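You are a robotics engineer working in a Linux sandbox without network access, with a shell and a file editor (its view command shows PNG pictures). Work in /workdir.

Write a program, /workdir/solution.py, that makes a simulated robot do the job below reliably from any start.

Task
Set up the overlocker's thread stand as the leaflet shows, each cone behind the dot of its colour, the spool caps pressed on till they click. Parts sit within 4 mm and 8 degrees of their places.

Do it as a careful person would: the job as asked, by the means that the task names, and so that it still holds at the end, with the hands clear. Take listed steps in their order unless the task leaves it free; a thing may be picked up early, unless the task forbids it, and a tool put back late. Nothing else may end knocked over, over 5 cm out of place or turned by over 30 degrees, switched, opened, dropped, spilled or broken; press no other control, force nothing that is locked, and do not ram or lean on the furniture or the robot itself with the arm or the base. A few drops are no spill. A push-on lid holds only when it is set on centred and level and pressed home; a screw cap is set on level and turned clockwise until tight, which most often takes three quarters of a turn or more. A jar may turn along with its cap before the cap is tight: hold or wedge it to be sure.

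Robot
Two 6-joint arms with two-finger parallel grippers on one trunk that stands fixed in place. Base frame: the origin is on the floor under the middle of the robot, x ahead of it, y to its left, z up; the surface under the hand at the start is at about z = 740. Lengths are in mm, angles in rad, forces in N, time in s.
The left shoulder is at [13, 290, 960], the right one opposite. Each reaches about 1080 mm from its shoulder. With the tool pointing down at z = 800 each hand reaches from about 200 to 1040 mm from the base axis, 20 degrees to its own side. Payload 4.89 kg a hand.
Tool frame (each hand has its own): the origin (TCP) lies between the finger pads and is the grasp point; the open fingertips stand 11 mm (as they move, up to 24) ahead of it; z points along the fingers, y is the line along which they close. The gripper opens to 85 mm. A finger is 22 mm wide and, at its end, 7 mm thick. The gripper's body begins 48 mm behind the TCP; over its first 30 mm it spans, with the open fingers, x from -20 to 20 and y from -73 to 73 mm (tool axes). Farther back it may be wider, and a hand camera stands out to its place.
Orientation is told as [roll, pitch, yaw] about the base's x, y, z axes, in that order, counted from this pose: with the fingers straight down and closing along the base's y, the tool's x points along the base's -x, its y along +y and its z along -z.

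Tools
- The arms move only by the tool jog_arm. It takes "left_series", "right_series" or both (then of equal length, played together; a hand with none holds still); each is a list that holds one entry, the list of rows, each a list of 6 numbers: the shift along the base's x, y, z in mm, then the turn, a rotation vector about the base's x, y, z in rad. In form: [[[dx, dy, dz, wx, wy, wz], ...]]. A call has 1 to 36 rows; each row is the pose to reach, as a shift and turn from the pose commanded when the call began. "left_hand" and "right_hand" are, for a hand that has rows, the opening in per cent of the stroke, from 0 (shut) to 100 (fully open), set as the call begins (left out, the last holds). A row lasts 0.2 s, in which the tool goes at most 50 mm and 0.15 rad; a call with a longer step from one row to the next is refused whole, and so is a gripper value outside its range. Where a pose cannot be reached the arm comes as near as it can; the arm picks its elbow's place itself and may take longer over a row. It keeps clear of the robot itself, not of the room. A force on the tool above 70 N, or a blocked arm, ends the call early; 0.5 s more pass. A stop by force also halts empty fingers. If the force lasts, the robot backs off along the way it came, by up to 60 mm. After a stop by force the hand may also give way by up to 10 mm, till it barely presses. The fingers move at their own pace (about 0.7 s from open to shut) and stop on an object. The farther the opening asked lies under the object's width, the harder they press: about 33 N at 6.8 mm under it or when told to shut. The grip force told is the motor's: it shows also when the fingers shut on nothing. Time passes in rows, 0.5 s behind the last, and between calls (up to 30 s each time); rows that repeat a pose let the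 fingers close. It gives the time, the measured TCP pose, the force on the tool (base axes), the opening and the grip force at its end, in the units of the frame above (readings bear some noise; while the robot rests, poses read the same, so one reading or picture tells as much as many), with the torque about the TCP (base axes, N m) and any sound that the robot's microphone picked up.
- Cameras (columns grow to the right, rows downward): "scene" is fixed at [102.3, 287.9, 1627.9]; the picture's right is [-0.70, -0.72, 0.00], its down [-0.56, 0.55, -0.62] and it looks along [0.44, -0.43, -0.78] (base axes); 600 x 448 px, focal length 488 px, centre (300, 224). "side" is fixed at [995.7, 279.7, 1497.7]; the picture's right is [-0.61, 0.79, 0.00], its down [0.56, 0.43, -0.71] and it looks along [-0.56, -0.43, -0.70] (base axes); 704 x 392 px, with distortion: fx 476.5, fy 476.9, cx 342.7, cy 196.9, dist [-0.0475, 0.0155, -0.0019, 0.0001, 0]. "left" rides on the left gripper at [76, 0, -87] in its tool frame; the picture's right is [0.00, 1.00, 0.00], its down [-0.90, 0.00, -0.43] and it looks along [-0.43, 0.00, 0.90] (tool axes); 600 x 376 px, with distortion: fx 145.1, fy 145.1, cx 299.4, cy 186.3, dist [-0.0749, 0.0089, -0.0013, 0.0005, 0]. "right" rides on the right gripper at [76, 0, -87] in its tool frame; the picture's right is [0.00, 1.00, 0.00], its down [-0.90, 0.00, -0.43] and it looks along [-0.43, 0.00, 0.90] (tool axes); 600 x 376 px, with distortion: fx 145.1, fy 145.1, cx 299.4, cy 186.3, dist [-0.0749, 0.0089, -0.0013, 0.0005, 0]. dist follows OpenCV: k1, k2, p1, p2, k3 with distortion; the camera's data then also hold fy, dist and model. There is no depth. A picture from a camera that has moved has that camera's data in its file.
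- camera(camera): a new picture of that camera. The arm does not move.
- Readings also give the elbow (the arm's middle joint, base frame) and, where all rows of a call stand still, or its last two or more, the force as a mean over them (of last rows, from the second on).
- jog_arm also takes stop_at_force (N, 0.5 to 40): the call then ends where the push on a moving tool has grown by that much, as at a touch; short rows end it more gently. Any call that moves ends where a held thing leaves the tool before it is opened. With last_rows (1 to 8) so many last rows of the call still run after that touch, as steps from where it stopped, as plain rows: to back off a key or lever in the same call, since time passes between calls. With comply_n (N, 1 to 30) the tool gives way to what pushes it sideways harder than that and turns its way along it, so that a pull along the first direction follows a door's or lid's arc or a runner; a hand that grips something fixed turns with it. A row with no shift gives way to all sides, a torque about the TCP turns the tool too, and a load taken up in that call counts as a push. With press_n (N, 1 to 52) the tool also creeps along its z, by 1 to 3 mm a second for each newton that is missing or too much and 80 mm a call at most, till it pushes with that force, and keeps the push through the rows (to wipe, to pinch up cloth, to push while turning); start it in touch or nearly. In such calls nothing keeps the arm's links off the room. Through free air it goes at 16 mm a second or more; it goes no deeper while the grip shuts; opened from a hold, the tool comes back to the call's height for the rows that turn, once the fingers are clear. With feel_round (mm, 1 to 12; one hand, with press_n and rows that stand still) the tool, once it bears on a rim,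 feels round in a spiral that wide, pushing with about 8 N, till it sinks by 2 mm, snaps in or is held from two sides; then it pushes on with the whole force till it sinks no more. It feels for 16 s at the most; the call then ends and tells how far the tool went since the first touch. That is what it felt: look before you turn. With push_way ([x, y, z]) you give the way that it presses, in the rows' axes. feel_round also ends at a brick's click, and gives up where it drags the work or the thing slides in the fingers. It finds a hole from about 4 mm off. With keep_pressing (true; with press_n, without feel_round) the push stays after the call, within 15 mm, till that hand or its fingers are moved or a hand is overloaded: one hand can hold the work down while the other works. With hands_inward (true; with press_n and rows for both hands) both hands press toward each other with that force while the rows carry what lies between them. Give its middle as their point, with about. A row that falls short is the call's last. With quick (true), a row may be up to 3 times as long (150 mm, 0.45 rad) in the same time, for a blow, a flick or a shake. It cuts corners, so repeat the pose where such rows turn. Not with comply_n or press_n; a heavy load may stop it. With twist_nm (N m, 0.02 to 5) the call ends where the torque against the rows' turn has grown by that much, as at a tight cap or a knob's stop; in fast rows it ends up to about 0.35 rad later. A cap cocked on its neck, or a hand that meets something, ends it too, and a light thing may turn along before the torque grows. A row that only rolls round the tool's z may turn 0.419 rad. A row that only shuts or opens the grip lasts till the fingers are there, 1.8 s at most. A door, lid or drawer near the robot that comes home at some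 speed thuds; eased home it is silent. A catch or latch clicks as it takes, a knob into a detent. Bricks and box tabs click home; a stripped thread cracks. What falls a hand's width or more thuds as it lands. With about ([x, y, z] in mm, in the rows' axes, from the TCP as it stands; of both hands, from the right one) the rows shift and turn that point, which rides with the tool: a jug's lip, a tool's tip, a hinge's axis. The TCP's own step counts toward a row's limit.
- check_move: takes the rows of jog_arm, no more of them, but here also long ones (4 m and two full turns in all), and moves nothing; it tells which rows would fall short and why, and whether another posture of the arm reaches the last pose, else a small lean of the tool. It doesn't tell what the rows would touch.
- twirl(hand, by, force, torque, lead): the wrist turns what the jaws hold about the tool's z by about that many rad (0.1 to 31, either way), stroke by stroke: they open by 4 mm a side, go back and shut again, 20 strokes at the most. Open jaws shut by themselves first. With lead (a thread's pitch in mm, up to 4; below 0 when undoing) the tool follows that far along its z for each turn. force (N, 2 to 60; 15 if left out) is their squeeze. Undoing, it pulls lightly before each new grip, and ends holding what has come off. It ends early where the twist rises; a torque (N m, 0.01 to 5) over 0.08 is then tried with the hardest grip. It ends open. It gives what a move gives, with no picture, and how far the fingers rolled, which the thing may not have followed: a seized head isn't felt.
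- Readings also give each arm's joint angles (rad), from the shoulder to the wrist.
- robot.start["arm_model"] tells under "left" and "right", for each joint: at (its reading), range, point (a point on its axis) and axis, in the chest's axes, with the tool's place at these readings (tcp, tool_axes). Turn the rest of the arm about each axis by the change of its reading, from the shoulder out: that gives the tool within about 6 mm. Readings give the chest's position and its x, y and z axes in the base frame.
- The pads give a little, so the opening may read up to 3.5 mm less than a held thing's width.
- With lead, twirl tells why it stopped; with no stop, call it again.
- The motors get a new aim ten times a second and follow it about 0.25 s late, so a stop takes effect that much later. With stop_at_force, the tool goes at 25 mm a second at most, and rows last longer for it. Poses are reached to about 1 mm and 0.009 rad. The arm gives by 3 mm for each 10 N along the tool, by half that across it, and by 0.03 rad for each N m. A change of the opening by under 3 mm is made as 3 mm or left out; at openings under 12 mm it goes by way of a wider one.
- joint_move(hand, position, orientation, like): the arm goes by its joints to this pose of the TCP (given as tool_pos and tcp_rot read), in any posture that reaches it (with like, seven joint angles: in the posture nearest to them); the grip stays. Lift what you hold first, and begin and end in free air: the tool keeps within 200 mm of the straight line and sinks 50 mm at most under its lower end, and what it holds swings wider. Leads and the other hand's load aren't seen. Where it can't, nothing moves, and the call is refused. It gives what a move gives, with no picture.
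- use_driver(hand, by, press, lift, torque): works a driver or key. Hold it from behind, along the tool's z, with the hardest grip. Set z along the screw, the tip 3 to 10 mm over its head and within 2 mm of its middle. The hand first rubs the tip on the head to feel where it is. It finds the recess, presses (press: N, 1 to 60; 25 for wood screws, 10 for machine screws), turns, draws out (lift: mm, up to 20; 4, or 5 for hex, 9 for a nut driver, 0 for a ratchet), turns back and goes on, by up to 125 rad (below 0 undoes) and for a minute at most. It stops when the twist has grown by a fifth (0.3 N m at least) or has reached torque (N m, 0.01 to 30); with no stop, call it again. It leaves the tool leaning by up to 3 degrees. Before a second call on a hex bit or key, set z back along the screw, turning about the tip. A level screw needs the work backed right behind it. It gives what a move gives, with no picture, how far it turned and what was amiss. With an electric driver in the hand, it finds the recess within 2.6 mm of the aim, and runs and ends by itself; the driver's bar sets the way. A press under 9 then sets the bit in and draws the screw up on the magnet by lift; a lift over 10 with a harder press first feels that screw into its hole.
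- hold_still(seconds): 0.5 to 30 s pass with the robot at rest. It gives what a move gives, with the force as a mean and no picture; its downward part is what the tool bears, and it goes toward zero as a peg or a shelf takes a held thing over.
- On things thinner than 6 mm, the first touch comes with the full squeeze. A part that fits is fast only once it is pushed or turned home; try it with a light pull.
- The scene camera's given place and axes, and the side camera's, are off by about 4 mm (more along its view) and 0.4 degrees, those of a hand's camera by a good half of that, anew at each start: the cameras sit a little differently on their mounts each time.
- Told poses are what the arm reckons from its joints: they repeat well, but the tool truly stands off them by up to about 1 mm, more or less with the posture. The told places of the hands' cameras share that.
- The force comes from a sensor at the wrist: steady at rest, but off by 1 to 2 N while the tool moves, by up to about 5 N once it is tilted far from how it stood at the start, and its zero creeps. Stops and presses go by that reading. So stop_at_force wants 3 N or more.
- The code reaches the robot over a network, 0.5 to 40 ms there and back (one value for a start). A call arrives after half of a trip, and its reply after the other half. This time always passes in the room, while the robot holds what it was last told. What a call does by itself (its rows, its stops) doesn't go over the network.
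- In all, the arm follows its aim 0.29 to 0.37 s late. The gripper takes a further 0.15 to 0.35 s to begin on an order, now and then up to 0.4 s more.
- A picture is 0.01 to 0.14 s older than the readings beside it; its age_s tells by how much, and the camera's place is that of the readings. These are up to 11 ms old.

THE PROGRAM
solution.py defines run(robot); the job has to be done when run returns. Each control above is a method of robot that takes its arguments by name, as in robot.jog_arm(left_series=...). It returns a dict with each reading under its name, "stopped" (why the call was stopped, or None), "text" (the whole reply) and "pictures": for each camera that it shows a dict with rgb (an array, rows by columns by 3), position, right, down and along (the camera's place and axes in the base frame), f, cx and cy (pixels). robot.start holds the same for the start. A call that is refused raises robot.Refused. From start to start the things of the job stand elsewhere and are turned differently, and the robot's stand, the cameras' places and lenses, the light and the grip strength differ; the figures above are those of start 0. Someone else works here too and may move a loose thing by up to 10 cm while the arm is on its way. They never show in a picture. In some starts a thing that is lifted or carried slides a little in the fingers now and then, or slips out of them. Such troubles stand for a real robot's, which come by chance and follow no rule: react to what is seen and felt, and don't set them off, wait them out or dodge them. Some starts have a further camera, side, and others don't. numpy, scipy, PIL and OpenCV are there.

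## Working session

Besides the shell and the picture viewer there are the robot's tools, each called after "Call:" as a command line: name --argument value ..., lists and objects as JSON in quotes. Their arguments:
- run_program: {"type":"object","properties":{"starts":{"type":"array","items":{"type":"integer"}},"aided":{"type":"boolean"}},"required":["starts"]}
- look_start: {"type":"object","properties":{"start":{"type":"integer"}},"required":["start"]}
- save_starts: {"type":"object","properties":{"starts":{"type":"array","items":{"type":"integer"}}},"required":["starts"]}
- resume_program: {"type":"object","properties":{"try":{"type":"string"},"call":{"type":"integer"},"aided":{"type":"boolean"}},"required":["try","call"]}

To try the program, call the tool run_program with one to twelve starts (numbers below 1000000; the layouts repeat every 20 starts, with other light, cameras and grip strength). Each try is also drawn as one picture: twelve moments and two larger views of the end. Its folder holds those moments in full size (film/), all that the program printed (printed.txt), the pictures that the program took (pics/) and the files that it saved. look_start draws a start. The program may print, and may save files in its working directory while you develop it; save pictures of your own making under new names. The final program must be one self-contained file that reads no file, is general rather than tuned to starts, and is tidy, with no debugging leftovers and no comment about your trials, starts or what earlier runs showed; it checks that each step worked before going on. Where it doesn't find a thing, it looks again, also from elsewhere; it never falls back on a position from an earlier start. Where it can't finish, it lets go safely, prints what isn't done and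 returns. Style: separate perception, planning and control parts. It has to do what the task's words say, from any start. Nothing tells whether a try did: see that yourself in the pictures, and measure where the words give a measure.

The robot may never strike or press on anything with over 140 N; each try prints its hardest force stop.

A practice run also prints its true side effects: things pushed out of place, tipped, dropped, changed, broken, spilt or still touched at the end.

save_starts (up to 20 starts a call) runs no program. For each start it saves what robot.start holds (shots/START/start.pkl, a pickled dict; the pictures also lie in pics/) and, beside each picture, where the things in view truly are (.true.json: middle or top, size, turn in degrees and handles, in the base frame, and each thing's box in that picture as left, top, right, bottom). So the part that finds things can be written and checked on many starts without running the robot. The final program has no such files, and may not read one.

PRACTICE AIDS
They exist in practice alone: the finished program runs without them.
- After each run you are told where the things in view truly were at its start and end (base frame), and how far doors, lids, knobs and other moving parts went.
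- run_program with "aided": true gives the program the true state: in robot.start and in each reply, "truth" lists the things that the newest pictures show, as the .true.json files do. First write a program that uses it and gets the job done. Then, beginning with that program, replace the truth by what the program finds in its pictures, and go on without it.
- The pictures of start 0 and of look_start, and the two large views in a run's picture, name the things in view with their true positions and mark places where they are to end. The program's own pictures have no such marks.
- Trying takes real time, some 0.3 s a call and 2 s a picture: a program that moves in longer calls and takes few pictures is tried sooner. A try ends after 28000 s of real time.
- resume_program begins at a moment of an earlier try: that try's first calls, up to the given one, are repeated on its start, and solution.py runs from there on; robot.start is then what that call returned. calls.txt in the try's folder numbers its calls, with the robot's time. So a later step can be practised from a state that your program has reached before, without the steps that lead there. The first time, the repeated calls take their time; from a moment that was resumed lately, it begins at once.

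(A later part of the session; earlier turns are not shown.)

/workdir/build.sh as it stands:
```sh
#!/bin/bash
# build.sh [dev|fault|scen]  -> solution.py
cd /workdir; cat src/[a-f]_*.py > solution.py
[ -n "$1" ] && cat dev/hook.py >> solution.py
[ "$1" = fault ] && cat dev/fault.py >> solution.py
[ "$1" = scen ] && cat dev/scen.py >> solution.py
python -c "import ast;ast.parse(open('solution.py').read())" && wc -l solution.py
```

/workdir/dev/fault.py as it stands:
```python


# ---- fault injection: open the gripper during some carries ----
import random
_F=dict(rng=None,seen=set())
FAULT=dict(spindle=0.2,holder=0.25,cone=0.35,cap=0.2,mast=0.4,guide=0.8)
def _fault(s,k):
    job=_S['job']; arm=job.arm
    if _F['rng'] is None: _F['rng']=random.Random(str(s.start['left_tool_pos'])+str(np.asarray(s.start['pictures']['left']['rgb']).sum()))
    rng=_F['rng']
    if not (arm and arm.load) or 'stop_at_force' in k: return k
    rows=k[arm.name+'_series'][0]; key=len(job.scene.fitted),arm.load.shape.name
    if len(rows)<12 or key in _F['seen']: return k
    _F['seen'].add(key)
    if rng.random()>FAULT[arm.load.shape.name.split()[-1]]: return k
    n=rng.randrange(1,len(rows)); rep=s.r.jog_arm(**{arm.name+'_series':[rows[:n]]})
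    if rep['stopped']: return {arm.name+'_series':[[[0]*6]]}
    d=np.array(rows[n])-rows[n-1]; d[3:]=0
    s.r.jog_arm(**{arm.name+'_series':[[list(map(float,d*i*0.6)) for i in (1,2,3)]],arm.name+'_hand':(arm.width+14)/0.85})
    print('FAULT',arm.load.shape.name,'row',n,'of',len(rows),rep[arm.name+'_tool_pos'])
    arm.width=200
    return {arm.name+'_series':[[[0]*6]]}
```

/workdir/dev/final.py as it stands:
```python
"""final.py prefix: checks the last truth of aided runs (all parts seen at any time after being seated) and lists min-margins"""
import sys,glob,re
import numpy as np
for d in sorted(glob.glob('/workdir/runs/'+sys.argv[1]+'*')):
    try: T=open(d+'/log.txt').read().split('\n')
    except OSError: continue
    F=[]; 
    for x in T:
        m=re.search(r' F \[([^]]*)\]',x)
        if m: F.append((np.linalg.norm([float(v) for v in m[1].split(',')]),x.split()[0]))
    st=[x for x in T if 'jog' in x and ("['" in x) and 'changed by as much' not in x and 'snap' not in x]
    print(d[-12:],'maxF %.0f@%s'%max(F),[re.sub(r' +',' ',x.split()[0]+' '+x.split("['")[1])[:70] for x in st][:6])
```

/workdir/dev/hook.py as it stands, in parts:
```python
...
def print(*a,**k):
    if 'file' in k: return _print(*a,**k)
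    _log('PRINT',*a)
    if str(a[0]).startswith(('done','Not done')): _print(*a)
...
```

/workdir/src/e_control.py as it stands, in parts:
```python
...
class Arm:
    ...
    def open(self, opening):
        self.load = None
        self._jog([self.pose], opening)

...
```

```bash
cd /workdir; grep -H "PRINT\|CRASH" runs/055_*/log.txt | grep -v "done 18" | cut -c1-170; grep -l leant runs/055*/log.txt; python dev/final.py 055 | tail -12; cat > tmp/multi.py <<'E'
import glob,sys
for f in sorted(glob.glob(f'/workdir/runs/{sys.argv[1]}_*/log.txt')):
    T=open(f).read().split('\n')
    for i,l in enumerate(T):
        if ' check_seated ' in l and '->' in l:
            j=i
            while 'slide_home' not in T[j]: j-=1
            n=sum(' pic ' in x for x in T[j:i])
            if n>1: print(f.split('/')[3],n,l[:100],T[j+1].split()[1:3])
E
python tmp/multi.py 055
```

```text
runs/055_start700/log.txt:468.8 PRINT green cone at +32 mm along the base: the green cone has shifted in the fingers
runs/055_start700/log.txt:517.4 PRINT yellow cone at +96 mm along the base: the yellow cone slipped out of the fingers
runs/055_start700/log.txt:572.9 PRINT yellow cone at +96 mm along the base: the yellow cone slipped out of the fingers
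runs/055_start705/log.txt:303.3 PRINT cone holder at -32 mm along the base: the cone holder slipped out of the fingers
runs/055_start706/log.txt:713.8 PRINT thread guide at +0 mm along the base: the thread guide slipped out of the fingers
runs/055_start708/log.txt:248.6 PRINT cone holder at +96 mm along the base: the cone holder slipped out of the fingers
runs/055_start708/log.txt:414.7 PRINT blue cone at -96 mm along the base: the blue cone is no longer there
runs/055_start709/log.txt:494.2 PRINT yellow cone at +96 mm along the base: the yellow cone has shifted in the fingers
055_start700 maxF 5@565.6 ['517.4 stopped in row 13 (left hand): the held thing left the tool; the']
055_start701 maxF 4@419.0 []
055_start702 maxF 4@82.9 []
055_start703 maxF 2@54.3 []
055_start704 maxF 2@238.0 []
055_start705 maxF 4@334.0 ['303.3 stopped in row 21 (right hand): the held thing left the tool; th']
055_start706 maxF 3@399.7 ['713.8 stopped in row 13 (left hand): the held thing left the tool; the']
055_start707 maxF 3@582.6 []
055_start708 maxF 4@443.9 ['248.6 stopped in row 21 (right hand): the held thing left the tool; th']
055_start709 maxF 4@712.7 []
055_start701 4 308.1 check_seated [cone holder at +32 mm along the base, True] -> True cpu0.6 ['short', '-0.8']
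055_start709 4 720.9 check_seated [thread guide at +0 mm along the base, True] -> True cpu0.6 ['short', '-0.7']
```

```bash
cd /workdir; awk '$1>=452 && $1<=470' runs/055_start700/log.txt | grep -v " pic " | cut -c1-220; echo; awk '$1>=478 && $1<=495' runs/055_start709/log.txt | grep -v " pic " | cut -c1-220 | head -12; echo; grep "measure_load.*spindle\|short.*spindle\|follow_base" runs/055_start704/log.txt | head -24 | cut -c1-220 | sed 's/\[View.*->//'
```

```text
452.6    jog l 1 [485.4, 128.6, 820.6] [0.0, 0.0, -1.569] F [-0.3, -0.4, -0.1] gap 62.0 
453.9    jog l 3 [484.8, 129.1, 855.0] [0.0, 0.0, -1.569] F [0.8, -0.3, -1.0] gap 62.0 
459.6    jog l 25 [501.3, 127.6, 888.8] [-0.005, -0.606, 0.002] F [-0.3, -3.8, 0.5] gap 62.0 
465.4    jog l 25 [485.1, 112.6, 888.5] [0.004, -0.595, -1.57] F [-2.2, -1.4, 0.6] gap 62.0 
468.8    jog l 13 [485.7, 52.3, 860.0] [-0.002, 0.0, -1.572] F [-0.3, -0.3, -0.3] gap 62.0 
468.8 examine  -> green cone@[486.2 128.6 782. ] ax[  0   0 100] s0.84 (err [ 1.2 -0.4  0. ] tilt 0) cpu2.6
468.8 set_down [P[ 0.   0.  56.2] z[   0    0 -100] y[-100    0    0], P[485.4 129.4 749.6] z[  0   0 100] y[   0 -100    0], 61.50] -> None cpu3.1
468.8   ! attempt the green cone has shifted in the fingers
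468.8 PRINT green cone at +32 mm along the base: the green cone has shifted in the fingers

479.0    jog l 1 [363.9, 261.3, 824.3] [0.004, 0.004, -1.574] F [0.1, -0.1, -0.1] gap 61.2 
480.2    jog l 3 [363.2, 261.4, 858.8] [0.004, 0.004, -1.574] F [0.7, -0.4, -0.3] gap 61.2 
485.3    jog l 22 [412.6, 260.8, 882.5] [-0.005, -0.302, -0.003] F [-0.5, -1.3, -1.3] gap 61.2 
490.9    jog l 24 [364.2, 245.8, 892.3] [0.0, -0.602, -1.569] F [-1.5, 0.9, -0.2] gap 61.2 
494.2    jog l 13 [364.3, 184.8, 863.8] [0.005, 0.004, -1.567] F [0.8, 0.2, 0.1] gap 61.2 
494.2 examine  -> yellow cone@[364.1 272.2 782.2] ax[  0   0 100] s0.71 (err [ 1.1 -0.8  0.2] tilt 0) cpu6.3
494.2 set_down [P[ 0.   0.  56.2] z[   0    0 -100] y[-100    0    0], P[363.3 261.5 749.2] z[  0   0 100] y[   0 -100    0], 61.50] -> None cpu6.7
494.2   ! attempt the yellow cone has shifted in the fingers
494.2 PRINT yellow cone at +96 mm along the base: the yellow cone has shifted in the fingers

136.3 measure_load  spindle@[ 488.4 -135.7  841.2] ax[  0   0 100] s0.36 (err [ 0.4 -0.7  0.2] tilt 0) cpu0.0
136.3 follow_base True base@[496.2 -40.  761.2] ax[  0   0 100] s0.93 (err [1.2 0.  0.2] tilt 0)
143.0   short -0.4 spindle@[ 487.6 -135.8  802.7] ax[ -1   1 100] s0.00 (err [ 0.6  0.2 -0.3] tilt 0)
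166.2 measure_load  spindle@[488.4 -71.3 840.7] ax[ -1   0 100] s0.39 (err [ 0.4 -0.3 -0.3] tilt 0) cpu0.0
166.2 follow_base True base@[496.5 -40.1 761.1] ax[  0   0 100] s0.92 (err [ 1.5 -0.1  0.1] tilt 0)
172.3   short 15.9 spindle@[487.8 -72.4 819.1] ax[  0   0 100] s0.00 (err [-0.2 -0.4  0.1] tilt 0)
175.3 measure_load  spindle@[488.1 -72.3 840.8] ax[  0   0 100] s0.37 (err [ 0.1 -0.3 -0.2] tilt 0) cpu0.0
175.3 follow_base True base@[496.4 -40.3 761.2] ax[  0   0 100] s0.93 (err [ 1.4 -0.3  0.2] tilt 0)
179.9   short 16.1 spindle@[487.9 -72.7 819.2] ax[  0   0 100] s0.00 (err [-0.1 -0.7  0.2] tilt 0)
186.9   short 17.7 spindle@[488.3 -74.  820.8] ax[ -1   0 100] s0.00 (err [ 0.3 -0.  -0.2] tilt 0)
193.9   short 17.7 spindle@[488.6 -70.8 820.8] ax[  0   0 100] s0.00 (err [-0.4  0.2 -0.2] tilt 1)
197.9   short 17.8 spindle@[489.8 -73.1 820.9] ax[ -1   0 100] s0.00 (err [-0.2 -0.1 -0.1] tilt 0)
205.6   short -0.2 spindle@[487.3 -72.1 802.9] ax[ -1   0 100] s0.00 (err [ 0.3 -0.1 -0.1] tilt 0)
228.1 measure_load  spindle@[488.7  -7.9 840.3] ax[  0   1 100] s0.35 (err [-0.3 -0.9 -0.7] tilt 0) cpu0.0
228.1 follow_base True base@[496.6 -39.9 761.2] ax[  0   0 100] s0.90 (err [1.6 0.1 0.2] tilt 0)
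231.2   short 17.4 spindle@[489.   -8.4 820.6] ax[ -1   0 100] s0.00 (err [ 0.  -0.4 -0.4] tilt 0)
234.2 measure_load  spindle@[488.4  -8.  841. ] ax[  0   0 100] s0.36 (err [ 0.4 -0.  -0. ] tilt 0) cpu0.0
234.2 follow_base True base@[496.5 -40.2 761.2] ax[  0   0 100] s0.90 (err [ 1.5 -0.2  0.2] tilt 0)
238.0   short -0.4 spindle@[487.8  -8.5 802.8] ax[  0   0 100] s0.00 (err [-0.2 -0.5 -0.2] tilt 1)
261.4 measure_load  spindle@[488.9  55.7 840.6] ax[  0   0 100] s0.39 (err [-0.1 -0.3 -0.4] tilt 0) cpu0.0
261.4 follow_base True base@[496.4 -40.1 761.2] ax[  0   0 100] s0.81 (err [ 1.4 -0.1  0.2] tilt 0)
266.0   short 15.7 spindle@[487.8  55.3 819. ] ax[  0   0 100] s0.00 (err [-0.2 -0.7 -1. ] tilt 0)
269.0 measure_load  spindle@[488.7  56.5 841.4] ax[  0   0 100] s0.35 (err [-0.3 -0.5 -0.6] tilt 0) cpu0.0
269.0 follow_base True base@[496.5 -40.1 761.2] ax[  0   0 100] s0.87 (err [ 1.5 -0.1  0.2] tilt 0)
```

```bash
cd /workdir; awk '$1>=425 && $1<=452' runs/055_start700/log.txt | grep -v " pic " | cut -c1-200 | tail -14; echo; awk '$1>=455 && $1<=479' runs/055_start709/log.txt | grep -v " pic " | cut -c1-200 | tail -12
```

```text
425.8 measure [green cone@[485.7 149.9 782.1] ax[  0   0 100] s0.81 (err [ 0.7 -0.1  0.1] tilt 0), [View], 4] -> True cpu0.1
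425.8 to_seat  -> Plan lean 0.00 above True w 40 give 3.5 spot None cpu0.1
428.5    jog l 9 [486.3, 149.7, 853.0] [-0.005, 0.002, -1.566] F [-0.5, -0.8, -0.4] gap 62.0 
428.5 measure [green cone@[485.9 149.9 782.3] ax[  0   0 100] s0.80 (err [ 0.9 -0.1  0.3] tilt 0), [View, View], 1.50] -> True cpu0.2
431.4    jog l 10 [485.5, 150.1, 806.1] [-0.005, 0.002, -1.566] F [0.1, -0.4, -0.3] gap 62.0 
431.4 measure [green cone@[486.  149.8 782.6] ax[  0   0 100] s0.78 (err [ 1.  -0.2  0.6] tilt 0), [View, View, View], 1.50] -> True cpu0.3
433.7    jog l 1 [485.5, 150.0, 806.1] [-0.005, 0.002, -1.566] F [0.3, -0.7, -0.1] gap 40.0 
435.7    jog l 3 [485.5, 150.0, 820.6] [-0.005, 0.002, -1.566] F [-0.6, -0.5, -1.6] gap 38.0 
435.7 pick [green cone@[486.  149.8 782.6] ax[  0   0 100] s0.78 (err [ 1.  -0.2  0.6] tilt 0), Plan lean 0.00 above True w 40 give 3.5 spot None, View] -> None cpu0.7
441.4    jog l 25 [537.4, -107.6, 928.0] [0.005, 0.007, -1.574] F [-0.1, -0.1, -0.7] gap 38.0 
442.6    jog l 2 [537.9, -107.8, 943.0] [0.005, 0.007, -1.574] F [0.3, 0.1, -1.5] gap 38.0 
442.6 landing  -> [P[ 0.   0.  56.2] z[   0    0 -100] y[-100    0    0], P[485.4 129.4 749.6] z[  0   0 100] y[   0 -100    0]] cpu0.4
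448.3    jog l 23 [485.6, 129.6, 850.9] [0.0, 0.0, -1.569] F [0.0, -0.6, -0.8] gap 38.0 
451.4    jog l 19 [485.4, 128.6, 820.6] [0.0, 0.0, -1.569] F [0.0, -0.7, 0.3] gap 38.0 ["stopped in row 13 (left hand): the force on the tool changed by as much as was asked; the commanded pose now li

457.9 measure [yellow cone@[287.4 279.  782.2] ax[  0   0 100] s0.76 (err [ 0.4 -1.   0.2] tilt 0), [View, View], 1.50] -> True cpu0.2
460.8    jog l 10 [287.4, 279.0, 806.0] [-0.005, 0.003, -1.565] F [0.9, -0.5, -0.2] gap 61.6 
460.8 measure [yellow cone@[287.5 278.9 782.5] ax[  0   0 100] s0.71 (err [ 0.5 -1.1  0.5] tilt 0), [View, View, View], 1.50] -> True cpu0.3
463.1    jog l 1 [287.4, 279.0, 805.9] [-0.004, 0.002, -1.565] F [0.7, -0.1, -0.4] gap 40.2 
464.3    jog l 3 [287.4, 278.9, 820.4] [-0.004, 0.002, -1.565] F [0.6, 0.0, -0.9] gap 40.2 
464.3 pick [yellow cone@[287.5 278.9 782.5] ax[  0   0 100] s0.71 (err [  0.5  -1.1 -13.5] tilt 0), Plan lean 0.00 above True w 40 give 3.5 spot None, View] -> None cpu0.6
469.4    jog l 22 [435.8, 148.4, 928.2] [0.0, -0.002, -1.565] F [0.5, -0.3, -1.1] gap 36.3 
470.5    jog l 2 [435.4, 148.6, 943.3] [0.0, -0.002, -1.565] F [0.5, -0.4, -1.4] gap 36.3 
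470.5 landing  -> [P[ 0.   0.  56.2] z[   0    0 -100] y[-100    0    0], P[363.3 261.5 749.2] z[  0   0 100] y[   0 -100    0]] cpu0.4
475.0    jog l 17 [363.6, 261.5, 851.0] [0.004, 0.004, -1.574] F [0.8, -0.4, -0.9] gap 36.3 
477.8    jog l 19 [364.0, 261.3, 824.3] [0.004, 0.004, -1.574] F [0.2, 0.0, 0.0] gap 36.3 ["stopped in row 11 (left hand): the force on the tool changed by as much as was asked; the commanded pose now
479.0    jog l 1 [363.9, 261.3, 824.3] [0.004, 0.004, -1.574] F [0.1, -0.1, -0.1] gap 61.2 
```

```bash
cd /workdir; ./build.sh fault
```

```text
2450 solution.py
```

Call:
run_program --starts '[710,711,712,713,714,715,716,717,718,719]' --aided true

```text
start 710: the program ran to its end; ended at 1178 s after 714 calls; force stops 0; side effects: none; picture: runs/056_start710/film.png
truly, at the start (base frame, mm): thread stand base middle [445.0, 10.0, 761.0], turned -90.0 degrees; spindle middle [495.0, 375.0, 797.0], turned -90.0 degrees; cone holder middle [388.0, -209.0, 762.0], turned 135.0 degrees; overlocker cone middle [295.0, 220.0, 782.0], turned -90.0 degrees; spindle middle [495.0, 330.0, 797.0], turned -90.0 degrees; cone holder middle [346.0, -368.0, 762.0], turned 54.0 degrees; overlocker cone middle [368.0, 300.0, 782.0], turned -165.0 degrees; spindle middle [495.0, 285.0, 797.0], turned -90.0 degrees; cone holder middle [544.0, -354.0, 762.0], turned -9.0 degrees; overlocker cone middle [395.0, 210.0, 782.0], turned -90.0 degrees; spindle middle [495.0, 240.0, 797.0], turned -90.0 degrees; cone holder middle [433.0, -329.0, 762.0], turned -116.0 degrees; overlocker cone middle [295.0, 310.0, 782.0], turned -90.0 degrees; square mast middle [495.0, 195.0, 824.0], turned -90.0 degrees; thread guide middle [303.0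, 52.0, 759.0], turned -85.0 degrees; spool cap middle [450.0, -190.0, 760.0], turned -90.0 degrees
truly, at the end (base frame, mm): thread stand base middle [445.0, 10.0, 761.0], turned -90.0 degrees; spindle middle [437.0, -86.0, 803.0], turned -90.0 degrees; overlocker cone middle [437.0, 106.0, 810.0], turned -91.0 degrees; spindle middle [437.0, -22.0, 803.0], turned -91.0 degrees; cone holder middle [437.0, 106.0, 786.0], turned -168.0 degrees; overlocker cone middle [437.0, 42.0, 810.0], turned 79.0 degrees; spindle middle [437.0, 42.0, 803.0], turned -90.0 degrees; cone holder middle [437.0, 42.0, 786.0], turned -24.0 degrees; overlocker cone middle [437.0, -22.0, 810.0], turned -90.0 degrees; spindle middle [437.0, 106.0, 803.0], turned -89.0 degrees; cone holder middle [437.0, -22.0, 786.0], turned -87.0 degrees; overlocker cone middle [438.0, -85.0, 810.0], turned -118.0 degrees; square mast middle [481.0, 10.0, 830.0], turned -90.0 degrees; thread guide middle [462.0, 10.0, 899.0], turned -90.0 degrees; spool cap middle [437.0, -86.0, 848.0], turned -90.0 degrees; spool cap middle [437.0, 42.0, 848.0], turned -90.0 degrees
done 18/18 clock 1178 cpu 175 calls 702 pics 188 taps {}

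start 711: the program ran to its end; ended at 1367 s after 838 calls; force stops 0; side effects: none; picture: runs/056_start711/film.png
truly, at the start (base frame, mm): thread stand base middle [545.0, -40.0, 761.0], turned -90.0 degrees; spindle middle [595.0, 325.0, 797.0], turned -90.0 degrees; cone holder middle [413.0, -278.0, 762.0], turned 174.0 degrees; overlocker cone middle [395.0, 170.0, 782.0], turned -90.0 degrees; spindle middle [595.0, 280.0, 797.0], turned -90.0 degrees; cone holder middle [402.0, -345.0, 762.0], turned -176.0 degrees; overlocker cone middle [485.0, 250.0, 782.0], turned -90.0 degrees; spindle middle [595.0, 235.0, 797.0], turned -90.0 degrees; cone holder middle [673.0, -272.0, 758.0], turned 89.0 degrees; overlocker cone middle [495.0, 160.0, 782.0], turned -90.0 degrees; spindle middle [595.0, 190.0, 797.0], turned -90.0 degrees; cone holder middle [464.0, -391.0, 762.0], turned 80.0 degrees; overlocker cone middle [395.0, 260.0, 782.0], turned -90.0 degrees; square mast middle [595.0, 145.0, 824.0], turned -90.0 degrees; thread guide middle [401.0, -40.0, 759.0], turned -90.0 degrees; spool cap middle [536.0, -252.0, 760.0], turned -101.0 degrees
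truly, at the end (base frame, mm): thread stand base middle [545.0, -40.0, 761.0], turned -90.0 degrees; spindle middle [537.0, -136.0, 803.0], turned -100.0 degrees; overlocker cone middle [537.0, 57.0, 810.0], turned -88.0 degrees; spindle middle [537.0, -72.0, 803.0], turned -154.0 degrees; overlocker cone middle [537.0, -8.0, 810.0], turned -90.0 degrees; spindle middle [537.0, -8.0, 803.0], turned -90.0 degrees; cone holder middle [537.0, -137.0, 786.0], turned 47.0 degrees; overlocker cone middle [537.0, -72.0, 810.0], turned -93.0 degrees; spindle middle [537.0, 56.0, 803.0], turned -91.0 degrees; cone holder middle [537.0, 56.0, 786.0], turned -37.0 degrees; overlocker cone middle [536.0, -137.0, 810.0], turned -17.0 degrees; square mast middle [581.0, -40.0, 830.0], turned -90.0 degrees; thread guide middle [561.0, -41.0, 899.0], turned -90.0 degrees; spool cap middle [537.0, -136.0, 848.0], turned 36.0 degrees; spool cap middle [537.0, -8.0, 848.0], turned -120.0 degrees; spool cap middle [537.0, -72.0, 848.0], turned -120.0 degrees
done 18/18 clock 1367 cpu 202 calls 822 pics 217 taps {'spool cap': 3}

start 712: the program ran to its end; ended at 942 s after 546 calls; force stops 0; side effects: none; picture: runs/056_start712/film.png
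truly, at the start (base frame, mm): thread stand base middle [495.0, -90.0, 761.0], turned -90.0 degrees; spindle middle [545.0, 275.0, 797.0], turned -90.0 degrees; cone holder middle [408.0, -440.0, 762.0], turned 138.0 degrees; overlocker cone middle [345.0, 120.0, 782.0], turned -90.0 degrees; spindle middle [545.0, 230.0, 797.0], turned -90.0 degrees; cone holder middle [335.0, -457.0, 762.0], turned -15.0 degrees; overlocker cone middle [435.0, 200.0, 782.0], turned -90.0 degrees; spindle middle [545.0, 185.0, 797.0], turned -90.0 degrees; cone holder middle [425.0, -290.0, 762.0], turned -90.0 degrees; overlocker cone middle [445.0, 110.0, 782.0], turned -90.0 degrees; spindle middle [545.0, 140.0, 797.0], turned -90.0 degrees; cone holder middle [584.0, -465.0, 762.0], turned 65.0 degrees; overlocker cone middle [345.0, 210.0, 782.0], turned -90.0 degrees; square mast middle [545.0, 95.0, 824.0], turned -90.0 degrees; thread guide middle [353.0, -60.0, 759.0], turned -118.0 degrees; spool cap middle [500.0, -290.0, 760.0], turned -90.0 degrees
truly, at the end (base frame, mm): thread stand base middle [495.0, -90.0, 761.0], turned -90.0 degrees; spindle middle [487.0, -186.0, 803.0], turned -91.0 degrees; cone holder middle [487.0, -122.0, 786.0], turned 123.0 degrees; overlocker cone middle [487.0, 7.0, 810.0], turned -90.0 degrees; spindle middle [487.0, -122.0, 803.0], turned -90.0 degrees; cone holder middle [487.0, 6.0, 786.0], turned -58.0 degrees; overlocker cone middle [486.0, -58.0, 810.0], turned -90.0 degrees; spindle middle [487.0, -58.0, 803.0], turned -90.0 degrees; cone holder middle [487.0, -186.0, 786.0], turned -105.0 degrees; overlocker cone middle [487.0, -122.0, 810.0], turned -90.0 degrees; spindle middle [487.0, 6.0, 803.0], turned -92.0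 degrees; cone holder middle [487.0, -58.0, 786.0], turned 51.0 degrees; overlocker cone middle [487.0, -186.0, 810.0], turned -90.0 degrees; square mast middle [531.0, -90.0, 830.0], turned -90.0 degrees; thread guide middle [511.0, -90.0, 899.0], turned -90.0 degrees; spool cap middle [487.0, -186.0, 848.0], turned -91.0 degrees
done 18/18 clock 942 cpu 109 calls 540 pics 139 taps {}

start 713: the program ran to its end; ended at 1234 s after 727 calls; force stops 0; side effects: none; picture: runs/056_start713/film.png
truly, at the start (base frame, mm): thread stand base middle [495.0, -90.0, 761.0], turned -90.0 degrees; spindle middle [545.0, 275.0, 797.0], turned -90.0 degrees; cone holder middle [486.0, -434.0, 762.0], turned 69.0 degrees; overlocker cone middle [345.0, 120.0, 782.0], turned -90.0 degrees; spindle middle [545.0, 230.0, 797.0], turned -90.0 degrees; cone holder middle [388.0, -364.0, 762.0], turned -108.0 degrees; overlocker cone middle [435.0, 200.0, 782.0], turned -90.0 degrees; spindle middle [545.0, 185.0, 797.0], turned -90.0 degrees; cone holder middle [294.0, -314.0, 762.0], turned 91.0 degrees; overlocker cone middle [427.0, 92.0, 782.0], turned -34.0 degrees; spindle middle [545.0, 140.0, 797.0], turned -90.0 degrees; cone holder middle [374.0, -462.0, 762.0], turned 139.0 degrees; overlocker cone middle [345.0, 210.0, 782.0], turned -90.0 degrees; square mast middle [545.0, 95.0, 824.0], turned -90.0 degrees; thread guide middle [351.0, -90.0, 759.0], turned -90.0 degrees; spool cap middle [500.0, -290.0, 760.0], turned -90.0 degrees
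truly, at the end (base frame, mm): thread stand base middle [495.0, -90.0, 761.0], turned -90.0 degrees; spindle middle [487.0, -186.0, 803.0], turned -90.0 degrees; cone holder middle [488.0, -58.0, 786.0], turned 69.0 degrees; overlocker cone middle [488.0, 6.0, 810.0], turned -91.0 degrees; spindle middle [487.0, -122.0, 803.0], turned -89.0 degrees; cone holder middle [487.0, -186.0, 786.0], turned -127.0 degrees; overlocker cone middle [487.0, -57.0, 810.0], turned -90.0 degrees; spindle middle [487.0, -58.0, 803.0], turned -90.0 degrees; cone holder middle [487.0, -122.0, 786.0], turned 112.0 degrees; overlocker cone middle [487.0, -122.0, 810.0], turned 44.0 degrees; spindle middle [487.0, 6.0, 803.0], turned -140.0 degrees; cone holder middle [487.0, 6.0, 786.0], turned 169.0 degrees; overlocker cone middle [487.0, -186.0, 810.0], turned -107.0 degrees; square mast middle [531.0, -90.0, 830.0], turned -91.0 degrees; thread guide middle [511.0, -90.0, 899.0], turned -90.0 degrees; spool cap middle [487.0, -186.0, 848.0], turned -89.0 degrees
done 18/18 clock 1234 cpu 189 calls 717 pics 185 taps {'spindle': 2}

start 714: the program ran to its end; ended at 1649 s after 943 calls; force stops 0; side effects: none; picture: runs/056_start714/film.png
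truly, at the start (base frame, mm): thread stand base middle [570.0, -60.0, 761.0], turned -88.0 degrees; spindle middle [648.0, 320.0, 797.0], turned -90.0 degrees; cone holder middle [540.0, -403.0, 762.0], turned -122.0 degrees; overlocker cone middle [447.0, 166.0, 782.0], turned -90.0 degrees; spindle middle [647.0, 275.0, 797.0], turned -90.0 degrees; cone holder middle [406.0, -391.0, 762.0], turned 41.0 degrees; overlocker cone middle [573.0, 249.0, 782.0], turned -59.0 degrees; spindle middle [647.0, 230.0, 797.0], turned -90.0 degrees; cone holder middle [377.0, -286.0, 760.0], turned -176.0 degrees; overlocker cone middle [547.0, 156.0, 782.0], turned -90.0 degrees; spindle middle [647.0, 185.0, 797.0], turned -90.0 degrees; cone holder middle [702.0, -381.0, 762.0], turned -5.0 degrees; overlocker cone middle [438.0, 251.0, 782.0], turned -47.0 degrees; square mast middle [647.0, 140.0, 824.0], turned -90.0 degrees; thread guide middle [451.0, -44.0, 759.0], turned -90.0 degrees; spool cap middle [600.0, -245.0, 760.0], turned -90.0 degrees
truly, at the end (base frame, mm): thread stand base middle [570.0, -60.0, 761.0], turned -88.0 degrees; spindle middle [564.0, -156.0, 803.0], turned -95.0 degrees; cone holder middle [562.0, -92.0, 786.0], turned -151.0 degrees; overlocker cone middle [557.0, 36.0, 810.0], turned -92.0 degrees; spindle middle [558.0, 36.0, 803.0], turned -11.0 degrees; cone holder middle [558.0, 36.0, 786.0], turned 11.0 degrees; overlocker cone middle [560.0, -28.0, 810.0], turned 56.0 degrees; spindle middle [562.0, -92.0, 803.0], turned -99.0 degrees; cone holder middle [564.0, -156.0, 786.0], turned -116.0 degrees; overlocker cone middle [561.0, -92.0, 810.0], turned -89.0 degrees; spindle middle [560.0, -28.0, 803.0], turned -96.0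 degrees; overlocker cone middle [563.0, -156.0, 810.0], turned -45.0 degrees; square mast middle [605.0, -58.0, 830.0], turned -88.0 degrees; thread guide middle [586.0, -59.0, 899.0], turned -88.0 degrees; spool cap middle [564.0, -156.0, 848.0], turned -105.0 degrees; spool cap middle [560.0, -28.0, 848.0], turned -139.0 degrees
done 18/18 clock 1650 cpu 293 calls 931 pics 243 taps {'spindle': 2}

start 715: the program ran to its end; ended at 938 s after 567 calls; force stops 0; side effects: none; picture: runs/056_start715/film.png
truly, at the start (base frame, mm): thread stand base middle [545.0, 60.0, 761.0], turned -90.0 degrees; spindle middle [595.0, 425.0, 797.0], turned -90.0 degrees; cone holder middle [327.0, -235.0, 760.0], turned -132.0 degrees; overlocker cone middle [395.0, 270.0, 782.0], turned -90.0 degrees; spindle middle [595.0, 380.0, 797.0], turned -90.0 degrees; cone holder middle [456.0, -316.0, 762.0], turned 118.0 degrees; overlocker cone middle [520.0, 333.0, 782.0], turned 18.0 degrees; spindle middle [595.0, 335.0, 797.0], turned -90.0 degrees; cone holder middle [613.0, -316.0, 762.0], turned 65.0 degrees; overlocker cone middle [495.0, 260.0, 782.0], turned -90.0 degrees; spindle middle [595.0, 290.0, 797.0], turned -90.0 degrees; cone holder middle [434.0, -165.0, 762.0], turned -117.0 degrees; overlocker cone middle [416.0, 350.0, 782.0], turned 75.0 degrees; square mast middle [595.0, 245.0, 824.0], turned -90.0 degrees; thread guide middle [401.0, 60.0, 759.0], turned -90.0 degrees; spool cap middle [550.0, -140.0, 760.0], turned -90.0 degrees
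truly, at the end (base frame, mm): thread stand base middle [545.0, 60.0, 761.0], turned -90.0 degrees; spindle middle [537.0, -36.0, 803.0], turned -88.0 degrees; cone holder middle [537.0, 28.0, 786.0], turned -32.0 degrees; overlocker cone middle [537.0, 156.0, 810.0], turned -93.0 degrees; spindle middle [537.0, 28.0, 803.0], turned -88.0 degrees; cone holder middle [537.0, 156.0, 786.0], turned 133.0 degrees; overlocker cone middle [537.0, 93.0, 810.0], turned 14.0 degrees; spindle middle [537.0, 92.0, 803.0], turned -91.0 degrees; cone holder middle [537.0, 92.0, 786.0], turned 179.0 degrees; overlocker cone middle [537.0, 28.0, 810.0], turned -90.0 degrees; spindle middle [537.0, 156.0, 803.0], turned -90.0 degrees; cone holder middle [537.0, -36.0, 786.0], turned -98.0 degrees; overlocker cone middle [536.0, -35.0, 810.0], turned 84.0 degrees; square mast middle [581.0, 60.0, 830.0], turned -90.0 degrees; thread guide middle [561.0, 60.0, 899.0], turned -90.0 degrees; spool cap middle [537.0, -36.0, 848.0], turned -75.0 degrees
done 18/18 clock 938 cpu 140 calls 559 pics 146 taps {}

start 716: the program ran to its end; ended at 1491 s after 688 calls; force stops 0; side effects: none; picture: runs/056_start716/film.png
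truly, at the start (base frame, mm): thread stand base middle [545.0, 10.0, 761.0], turned -90.0 degrees; spindle middle [595.0, 375.0, 797.0], turned -90.0 degrees; cone holder middle [326.0, -225.0, 759.0], turned 107.0 degrees; overlocker cone middle [395.0, 220.0, 782.0], turned -90.0 degrees; spindle middle [595.0, 330.0, 797.0], turned -90.0 degrees; cone holder middle [447.0, -368.0, 762.0], turned 109.0 degrees; overlocker cone middle [485.0, 300.0, 782.0], turned -90.0 degrees; spindle middle [595.0, 285.0, 797.0], turned -90.0 degrees; cone holder middle [329.0, -308.0, 761.0], turned 30.0 degrees; overlocker cone middle [495.0, 210.0, 782.0], turned -90.0 degrees; spindle middle [595.0, 240.0, 797.0], turned -90.0 degrees; cone holder middle [406.0, -231.0, 762.0], turned -113.0 degrees; overlocker cone middle [386.0, 295.0, 782.0], turned 17.0 degrees; square mast middle [595.0, 195.0, 824.0], turned -90.0 degrees; thread guide middle [433.0, -1.0, 759.0], turned -84.0 degrees; spool cap middle [550.0, -190.0, 760.0], turned -90.0 degrees
truly, at the end (base frame, mm): thread stand base middle [545.0, 10.0, 761.0], turned -90.0 degrees; spindle middle [536.0, -86.0, 803.0], turned -90.0 degrees; cone holder middle [536.0, -22.0, 786.0], turned -159.0 degrees; overlocker cone middle [535.0, 106.0, 810.0], turned -85.0 degrees; spindle middle [536.0, -22.0, 803.0], turned -90.0 degrees; cone holder middle [536.0, 106.0, 786.0], turned 142.0 degrees; overlocker cone middle [535.0, 42.0, 810.0], turned -92.0 degrees; spindle middle [536.0, 42.0, 803.0], turned -92.0 degrees; cone holder middle [536.0, 42.0, 786.0], turned 143.0 degrees; overlocker cone middle [535.0, -22.0, 810.0], turned -90.0 degrees; spindle middle [536.0, 106.0, 803.0], turned -87.0 degrees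; cone holder middle [536.0, -86.0, 786.0], turned -84.0 degrees; overlocker cone middle [535.0, -86.0, 810.0], turned 15.0 degrees; square mast middle [585.0, 10.0, 830.0], turned -90.0 degrees; thread guide middle [568.0, 10.0, 807.0], turned -90.0 degrees; spool cap middle [536.0, -86.0, 848.0], turned -75.0 degrees
Not done: thread guide at +0 mm along the base
done 17/18 clock 1491 cpu 430 calls 684 pics 180 taps {}

start 717: the program ran to its end; ended at 1217 s after 714 calls; force stops 0; side effects: none; picture: runs/056_start717/film.png
truly, at the start (base frame, mm): thread stand base middle [695.0, -40.0, 761.0], turned -90.0 degrees; spindle middle [745.0, 325.0, 797.0], turned -90.0 degrees; cone holder middle [610.0, -321.0, 762.0], turned -146.0 degrees; overlocker cone middle [545.0, 170.0, 782.0], turned -90.0 degrees; spindle middle [745.0, 280.0, 797.0], turned -90.0 degrees; cone holder middle [489.0, -379.0, 762.0], turned -105.0 degrees; overlocker cone middle [635.0, 250.0, 782.0], turned -90.0 degrees; spindle middle [745.0, 235.0, 797.0], turned -90.0 degrees; cone holder middle [475.0, -297.0, 759.0], turned -66.0 degrees; overlocker cone middle [645.0, 160.0, 782.0], turned -90.0 degrees; spindle middle [745.0, 190.0, 797.0], turned -90.0 degrees; cone holder middle [694.0, -410.0, 762.0], turned 40.0 degrees; overlocker cone middle [526.0, 273.0, 782.0], turned 1.0 degrees; square mast middle [745.0, 145.0, 824.0], turned -90.0 degrees; thread guide middle [582.0, -9.0, 759.0], turned -80.0 degrees; spool cap middle [700.0, -240.0, 760.0], turned -90.0 degrees
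truly, at the end (base frame, mm): thread stand base middle [695.0, -40.0, 761.0], turned -90.0 degrees; spindle middle [687.0, -136.0, 803.0], turned -110.0 degrees; cone holder middle [687.0, -136.0, 786.0], turned -162.0 degrees; overlocker cone middle [688.0, 57.0, 810.0], turned -90.0 degrees; spindle middle [687.0, -72.0, 803.0], turned -90.0 degrees; cone holder middle [687.0, 56.0, 786.0], turned -84.0 degrees; overlocker cone middle [687.0, -8.0, 810.0], turned -91.0 degrees; spindle middle [687.0, -8.0, 803.0], turned -87.0 degrees; cone holder middle [687.0, -72.0, 786.0], turned -100.0 degrees; overlocker cone middle [688.0, -72.0, 810.0], turned 15.0 degrees; spindle middle [687.0, 56.0, 803.0], turned -90.0 degrees; cone holder middle [687.0, -8.0, 786.0], turned 113.0 degrees; overlocker cone middle [687.0, -137.0, 810.0], turned 2.0 degrees; square mast middle [731.0, -40.0, 830.0], turned -88.0 degrees; thread guide middle [712.0, -40.0, 899.0], turned -90.0 degrees; spool cap middle [687.0, -136.0, 848.0], turned -105.0 degrees
done 18/18 clock 1217 cpu 189 calls 702 pics 185 taps {'spindle': 1}

start 718: the program ran to its end; ended at 1009 s after 626 calls; force stops 0; side effects: none; picture: runs/056_start718/film.png
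truly, at the start (base frame, mm): thread stand base middle [545.0, -90.0, 761.0], turned -90.0 degrees; spindle middle [595.0, 275.0, 797.0], turned -90.0 degrees; cone holder middle [466.0, -296.0, 762.0], turned 139.0 degrees; overlocker cone middle [409.0, 137.0, 782.0], turned -125.0 degrees; spindle middle [595.0, 230.0, 797.0], turned -90.0 degrees; cone holder middle [471.0, -437.0, 762.0], turned -44.0 degrees; overlocker cone middle [485.0, 200.0, 782.0], turned -90.0 degrees; spindle middle [595.0, 185.0, 797.0], turned -90.0 degrees; cone holder middle [567.0, -442.0, 762.0], turned -74.0 degrees; overlocker cone middle [495.0, 110.0, 782.0], turned -90.0 degrees; spindle middle [595.0, 140.0, 797.0], turned -90.0 degrees; cone holder middle [357.0, -375.0, 762.0], turned 10.0 degrees; overlocker cone middle [406.0, 214.0, 782.0], turned -90.0 degrees; square mast middle [595.0, 95.0, 824.0], turned -90.0 degrees; thread guide middle [443.0, -116.0, 759.0], turned 87.0 degrees; spool cap middle [550.0, -290.0, 760.0], turned -90.0 degrees
truly, at the end (base frame, mm): thread stand base middle [545.0, -90.0, 761.0], turned -90.0 degrees; spindle middle [537.0, -186.0, 803.0], turned -89.0 degrees; cone holder middle [537.0, -186.0, 786.0], turned 171.0 degrees; overlocker cone middle [536.0, 6.0, 810.0], turned -125.0 degrees; spindle middle [537.0, -122.0, 803.0], turned -83.0 degrees; cone holder middle [536.0, 6.0, 786.0], turned 0.0 degrees; overlocker cone middle [538.0, -57.0, 810.0], turned -89.0 degrees; spindle middle [537.0, -58.0, 803.0], turned -90.0 degrees; cone holder middle [537.0, -57.0, 786.0], turned -43.0 degrees; overlocker cone middle [537.0, -122.0, 810.0], turned -91.0 degrees; spindle middle [537.0, 6.0, 803.0], turned -90.0 degrees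; cone holder middle [537.0, -122.0, 786.0], turned 25.0 degrees; overlocker cone middle [537.0, -185.0, 810.0], turned -90.0 degrees; square mast middle [581.0, -90.0, 830.0], turned -90.0 degrees; thread guide middle [561.0, -90.0, 899.0], turned -90.0 degrees; spool cap middle [537.0, -186.0, 848.0], turned -89.0 degrees
done 18/18 clock 1009 cpu 136 calls 614 pics 162 taps {}

start 719: the program ran to its end; ended at 1545 s after 858 calls; force stops 0; side effects: stand cone red on the floor; picture: runs/056_start719/film.png
truly, at the start (base frame, mm): thread stand base middle [795.0, -40.0, 761.0], turned -90.0 degrees; spindle middle [845.0, 325.0, 797.0], turned -90.0 degrees; cone holder middle [804.0, -386.0, 762.0], turned -74.0 degrees; overlocker cone middle [645.0, 170.0, 782.0], turned -90.0 degrees; spindle middle [845.0, 280.0, 797.0], turned -90.0 degrees; cone holder middle [591.0, -383.0, 762.0], turned -167.0 degrees; overlocker cone middle [719.0, 245.0, 782.0], turned -22.0 degrees; spindle middle [845.0, 235.0, 797.0], turned -90.0 degrees; cone holder middle [574.0, -312.0, 759.0], turned -44.0 degrees; overlocker cone middle [745.0, 160.0, 782.0], turned -90.0 degrees; spindle middle [845.0, 190.0, 797.0], turned -90.0 degrees; cone holder middle [692.0, -341.0, 762.0], turned -164.0 degrees; overlocker cone middle [642.0, 274.0, 782.0], turned 173.0 degrees; square mast middle [845.0, 145.0, 824.0], turned -90.0 degrees; thread guide middle [651.0, -40.0, 759.0], turned -90.0 degrees; spool cap middle [800.0, -240.0, 760.0], turned -90.0 degrees
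truly, at the end (base frame, mm): thread stand base middle [795.0, -40.0, 761.0], turned -90.0 degrees; spindle middle [787.0, -136.0, 803.0], turned -165.0 degrees; cone holder middle [787.0, -72.0, 786.0], turned -112.0 degrees; overlocker cone middle [787.0, 57.0, 810.0], turned -90.0 degrees; spindle middle [787.0, -72.0, 803.0], turned -78.0 degrees; cone holder middle [787.0, 57.0, 786.0], turned -121.0 degrees; overlocker cone middle [788.0, -7.0, 810.0], turned -21.0 degrees; spindle middle [787.0, -8.0, 803.0], turned -89.0 degrees; cone holder middle [787.0, -8.0, 786.0], turned -7.0 degrees; overlocker cone middle [728.0, 235.0, 20.0], turned -69.0 degrees; spindle middle [787.0, 56.0, 803.0], turned -90.0 degrees; cone holder middle [788.0, -136.0, 786.0], turned -149.0 degrees; overlocker cone middle [787.0, -137.0, 810.0], turned -61.0 degrees; square mast middle [831.0, -40.0, 830.0], turned -90.0 degrees; thread guide middle [812.0, -40.0, 899.0], turned -90.0 degrees; spool cap middle [800.0, -240.0, 760.0], turned -90.0 degrees
Not done: red cone at -32 mm along the base
Not done: spool cap at -32 mm along the base
done 16/18 clock 1545 cpu 352 calls 844 pics 231 taps {}
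```

```bash
cd /workdir; grep -c "FAULT" runs/056_*/log.txt | tr '\n' ' '; grep -l leant runs/056*/log.txt; echo; grep "PRINT\|find_strays\|examine" runs/056_start719/log.txt | cut -c1-210 | grep -A12 "red cone" | head -24; echo; grep "PRINT\|find_strays\|examine\|to_mat\|shove" runs/056_start716/log.txt | grep -A22 "FAULT thread" | cut -c1-210
```

```text
runs/056_start710/log.txt:6 runs/056_start711/log.txt:8 runs/056_start712/log.txt:2 runs/056_start713/log.txt:4 runs/056_start714/log.txt:6 runs/056_start715/log.txt:4 runs/056_start716/log.txt:2 runs/056_start717/log.txt:6 runs/056_start718/log.txt:6 runs/056_start719/log.txt:7 
699.2 PRINT FAULT red cone row 16 of 24 [722.7, -19.7, 901.8]
705.3 PRINT red cone at -32 mm along the base: the red cone slipped out of the fingers
717.9 find_strays  -> [red cone@[620.3  23.9 769.8] ax[-96 -29  -7] s0.50 (err [ 0.3 -0.1  0.8] tilt 94)] cpu8.3
738.4 examine  -> red cone@[619.9  23.4 769. ] ax[-96 -26  -7] s0.60 (err [-0.1 -0.6 -0. ] tilt 94) cpu14.7
773.9 PRINT red cone at -32 mm along the base: the red cone slipped out of the fingers
789.6 find_strays  -> [] cpu8.4
809.9 find_strays  -> [] cpu9.4
835.6 find_strays  -> [] cpu7.7
852.6 find_strays  -> [] cpu7.7
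871.9 find_strays  -> [] cpu7.0
894.7 find_strays  -> [] cpu7.4
894.7 PRINT red cone at -32 mm along the base: no red cone was found
912.6 find_strays  -> [] cpu7.5
931.8 find_strays  -> [] cpu7.9
955.5 find_strays  -> [] cpu7.7
955.5 PRINT red cone at -32 mm along the base: no red cone was found
973.7 find_strays  -> [] cpu7.9
993.4 find_strays  -> [] cpu8.4
1017.5 find_strays  -> [] cpu8.5
1017.5 PRINT red cone at -32 mm along the base: no red cone was found
1140.5 PRINT FAULT spool cap row 8 of 27 [826.8, -239.1, 868.1]
1145.0 PRINT spool cap at +32 mm along the base: the spool cap slipped out of the fingers
1158.0 find_strays  -> [spool cap@[ 831.5 -232.2  760.2] ax[  0   0 100] s0.72 (err [31.5  7.8  0.2] tilt 0)] cpu3.7
1175.6 examine  -> spool cap@[ 831.5 -232.   760.3] ax[  0   0 100] s0.67 (err [31.5  8.   0.3] tilt 0) cpu1.7

907.5 PRINT FAULT thread guide row 19 of 23 [568.6, 9.2, 949.4]
914.2 PRINT thread guide at +0 mm along the base: the thread guide slipped out of the fingers
927.4 find_strays  -> [thread guide@[568.7   9.1 788.5] ax[97 -1 25] s0.29 (err [-4.1 -1.  -0.1] tilt 93)] cpu12.7
952.3 examine  -> thread guide@[566.9   9.2 787.4] ax[100   0  -5] s0.36 (err [-0.1 -0.9 -0.6] tilt 93) cpu30.3
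985.4 to_mat  -> None cpu0.4
999.6 to_mat  -> None cpu0.4
999.6 shove  -> None cpu0.8
1007.9 shove  -> None cpu0.9
1007.9 PRINT thread guide at +0 mm along the base: no grip suits the thread guide
1023.2 find_strays  -> [thread guide@[566.6   9.2 786.9] ax[100   0  -5] s0.36 (err [-0.4 -0.9 -1.1] tilt 93), thread guide@[712.  159.7 749.9] ax[  0   0 100] s0.18 (err [162.5 154.  -57.1] tilt 93)] cpu12.3
1047.8 examine  -> thread guide@[566.9   9.  787.1] ax[100   0  -6] s0.36 (err [-0. -1. -1.] tilt 93) cpu34.0
1080.9 to_mat  -> None cpu0.4
1095.1 to_mat  -> None cpu0.4
1095.1 shove  -> None cpu0.7
1103.3 shove  -> None cpu0.8
1103.3 PRINT thread guide at +0 mm along the base: no grip suits the thread guide
1118.5 find_strays  -> [thread guide@[566.5   9.2 786.9] ax[100   0  -6] s0.38 (err [-0.4 -0.7 -1.1] tilt 93), thread guide@[708.2 176.1 750.2] ax[  0   0 100] s0.19 (err [158.7 170.5 -56.8] tilt 93)] cpu12.6
1143.3 examine  -> thread guide@[566.7   9.  787.5] ax[100   0  -6] s0.33 (err [-0.2 -1.  -0.5] tilt 93) cpu33.6
1176.4 to_mat  -> None cpu0.4
1190.6 to_mat  -> None cpu0.4
1190.6 shove  -> None cpu0.7
1198.7 shove  -> None cpu0.7
1198.7 PRINT thread guide at +0 mm along the base: no grip suits the thread guide
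```

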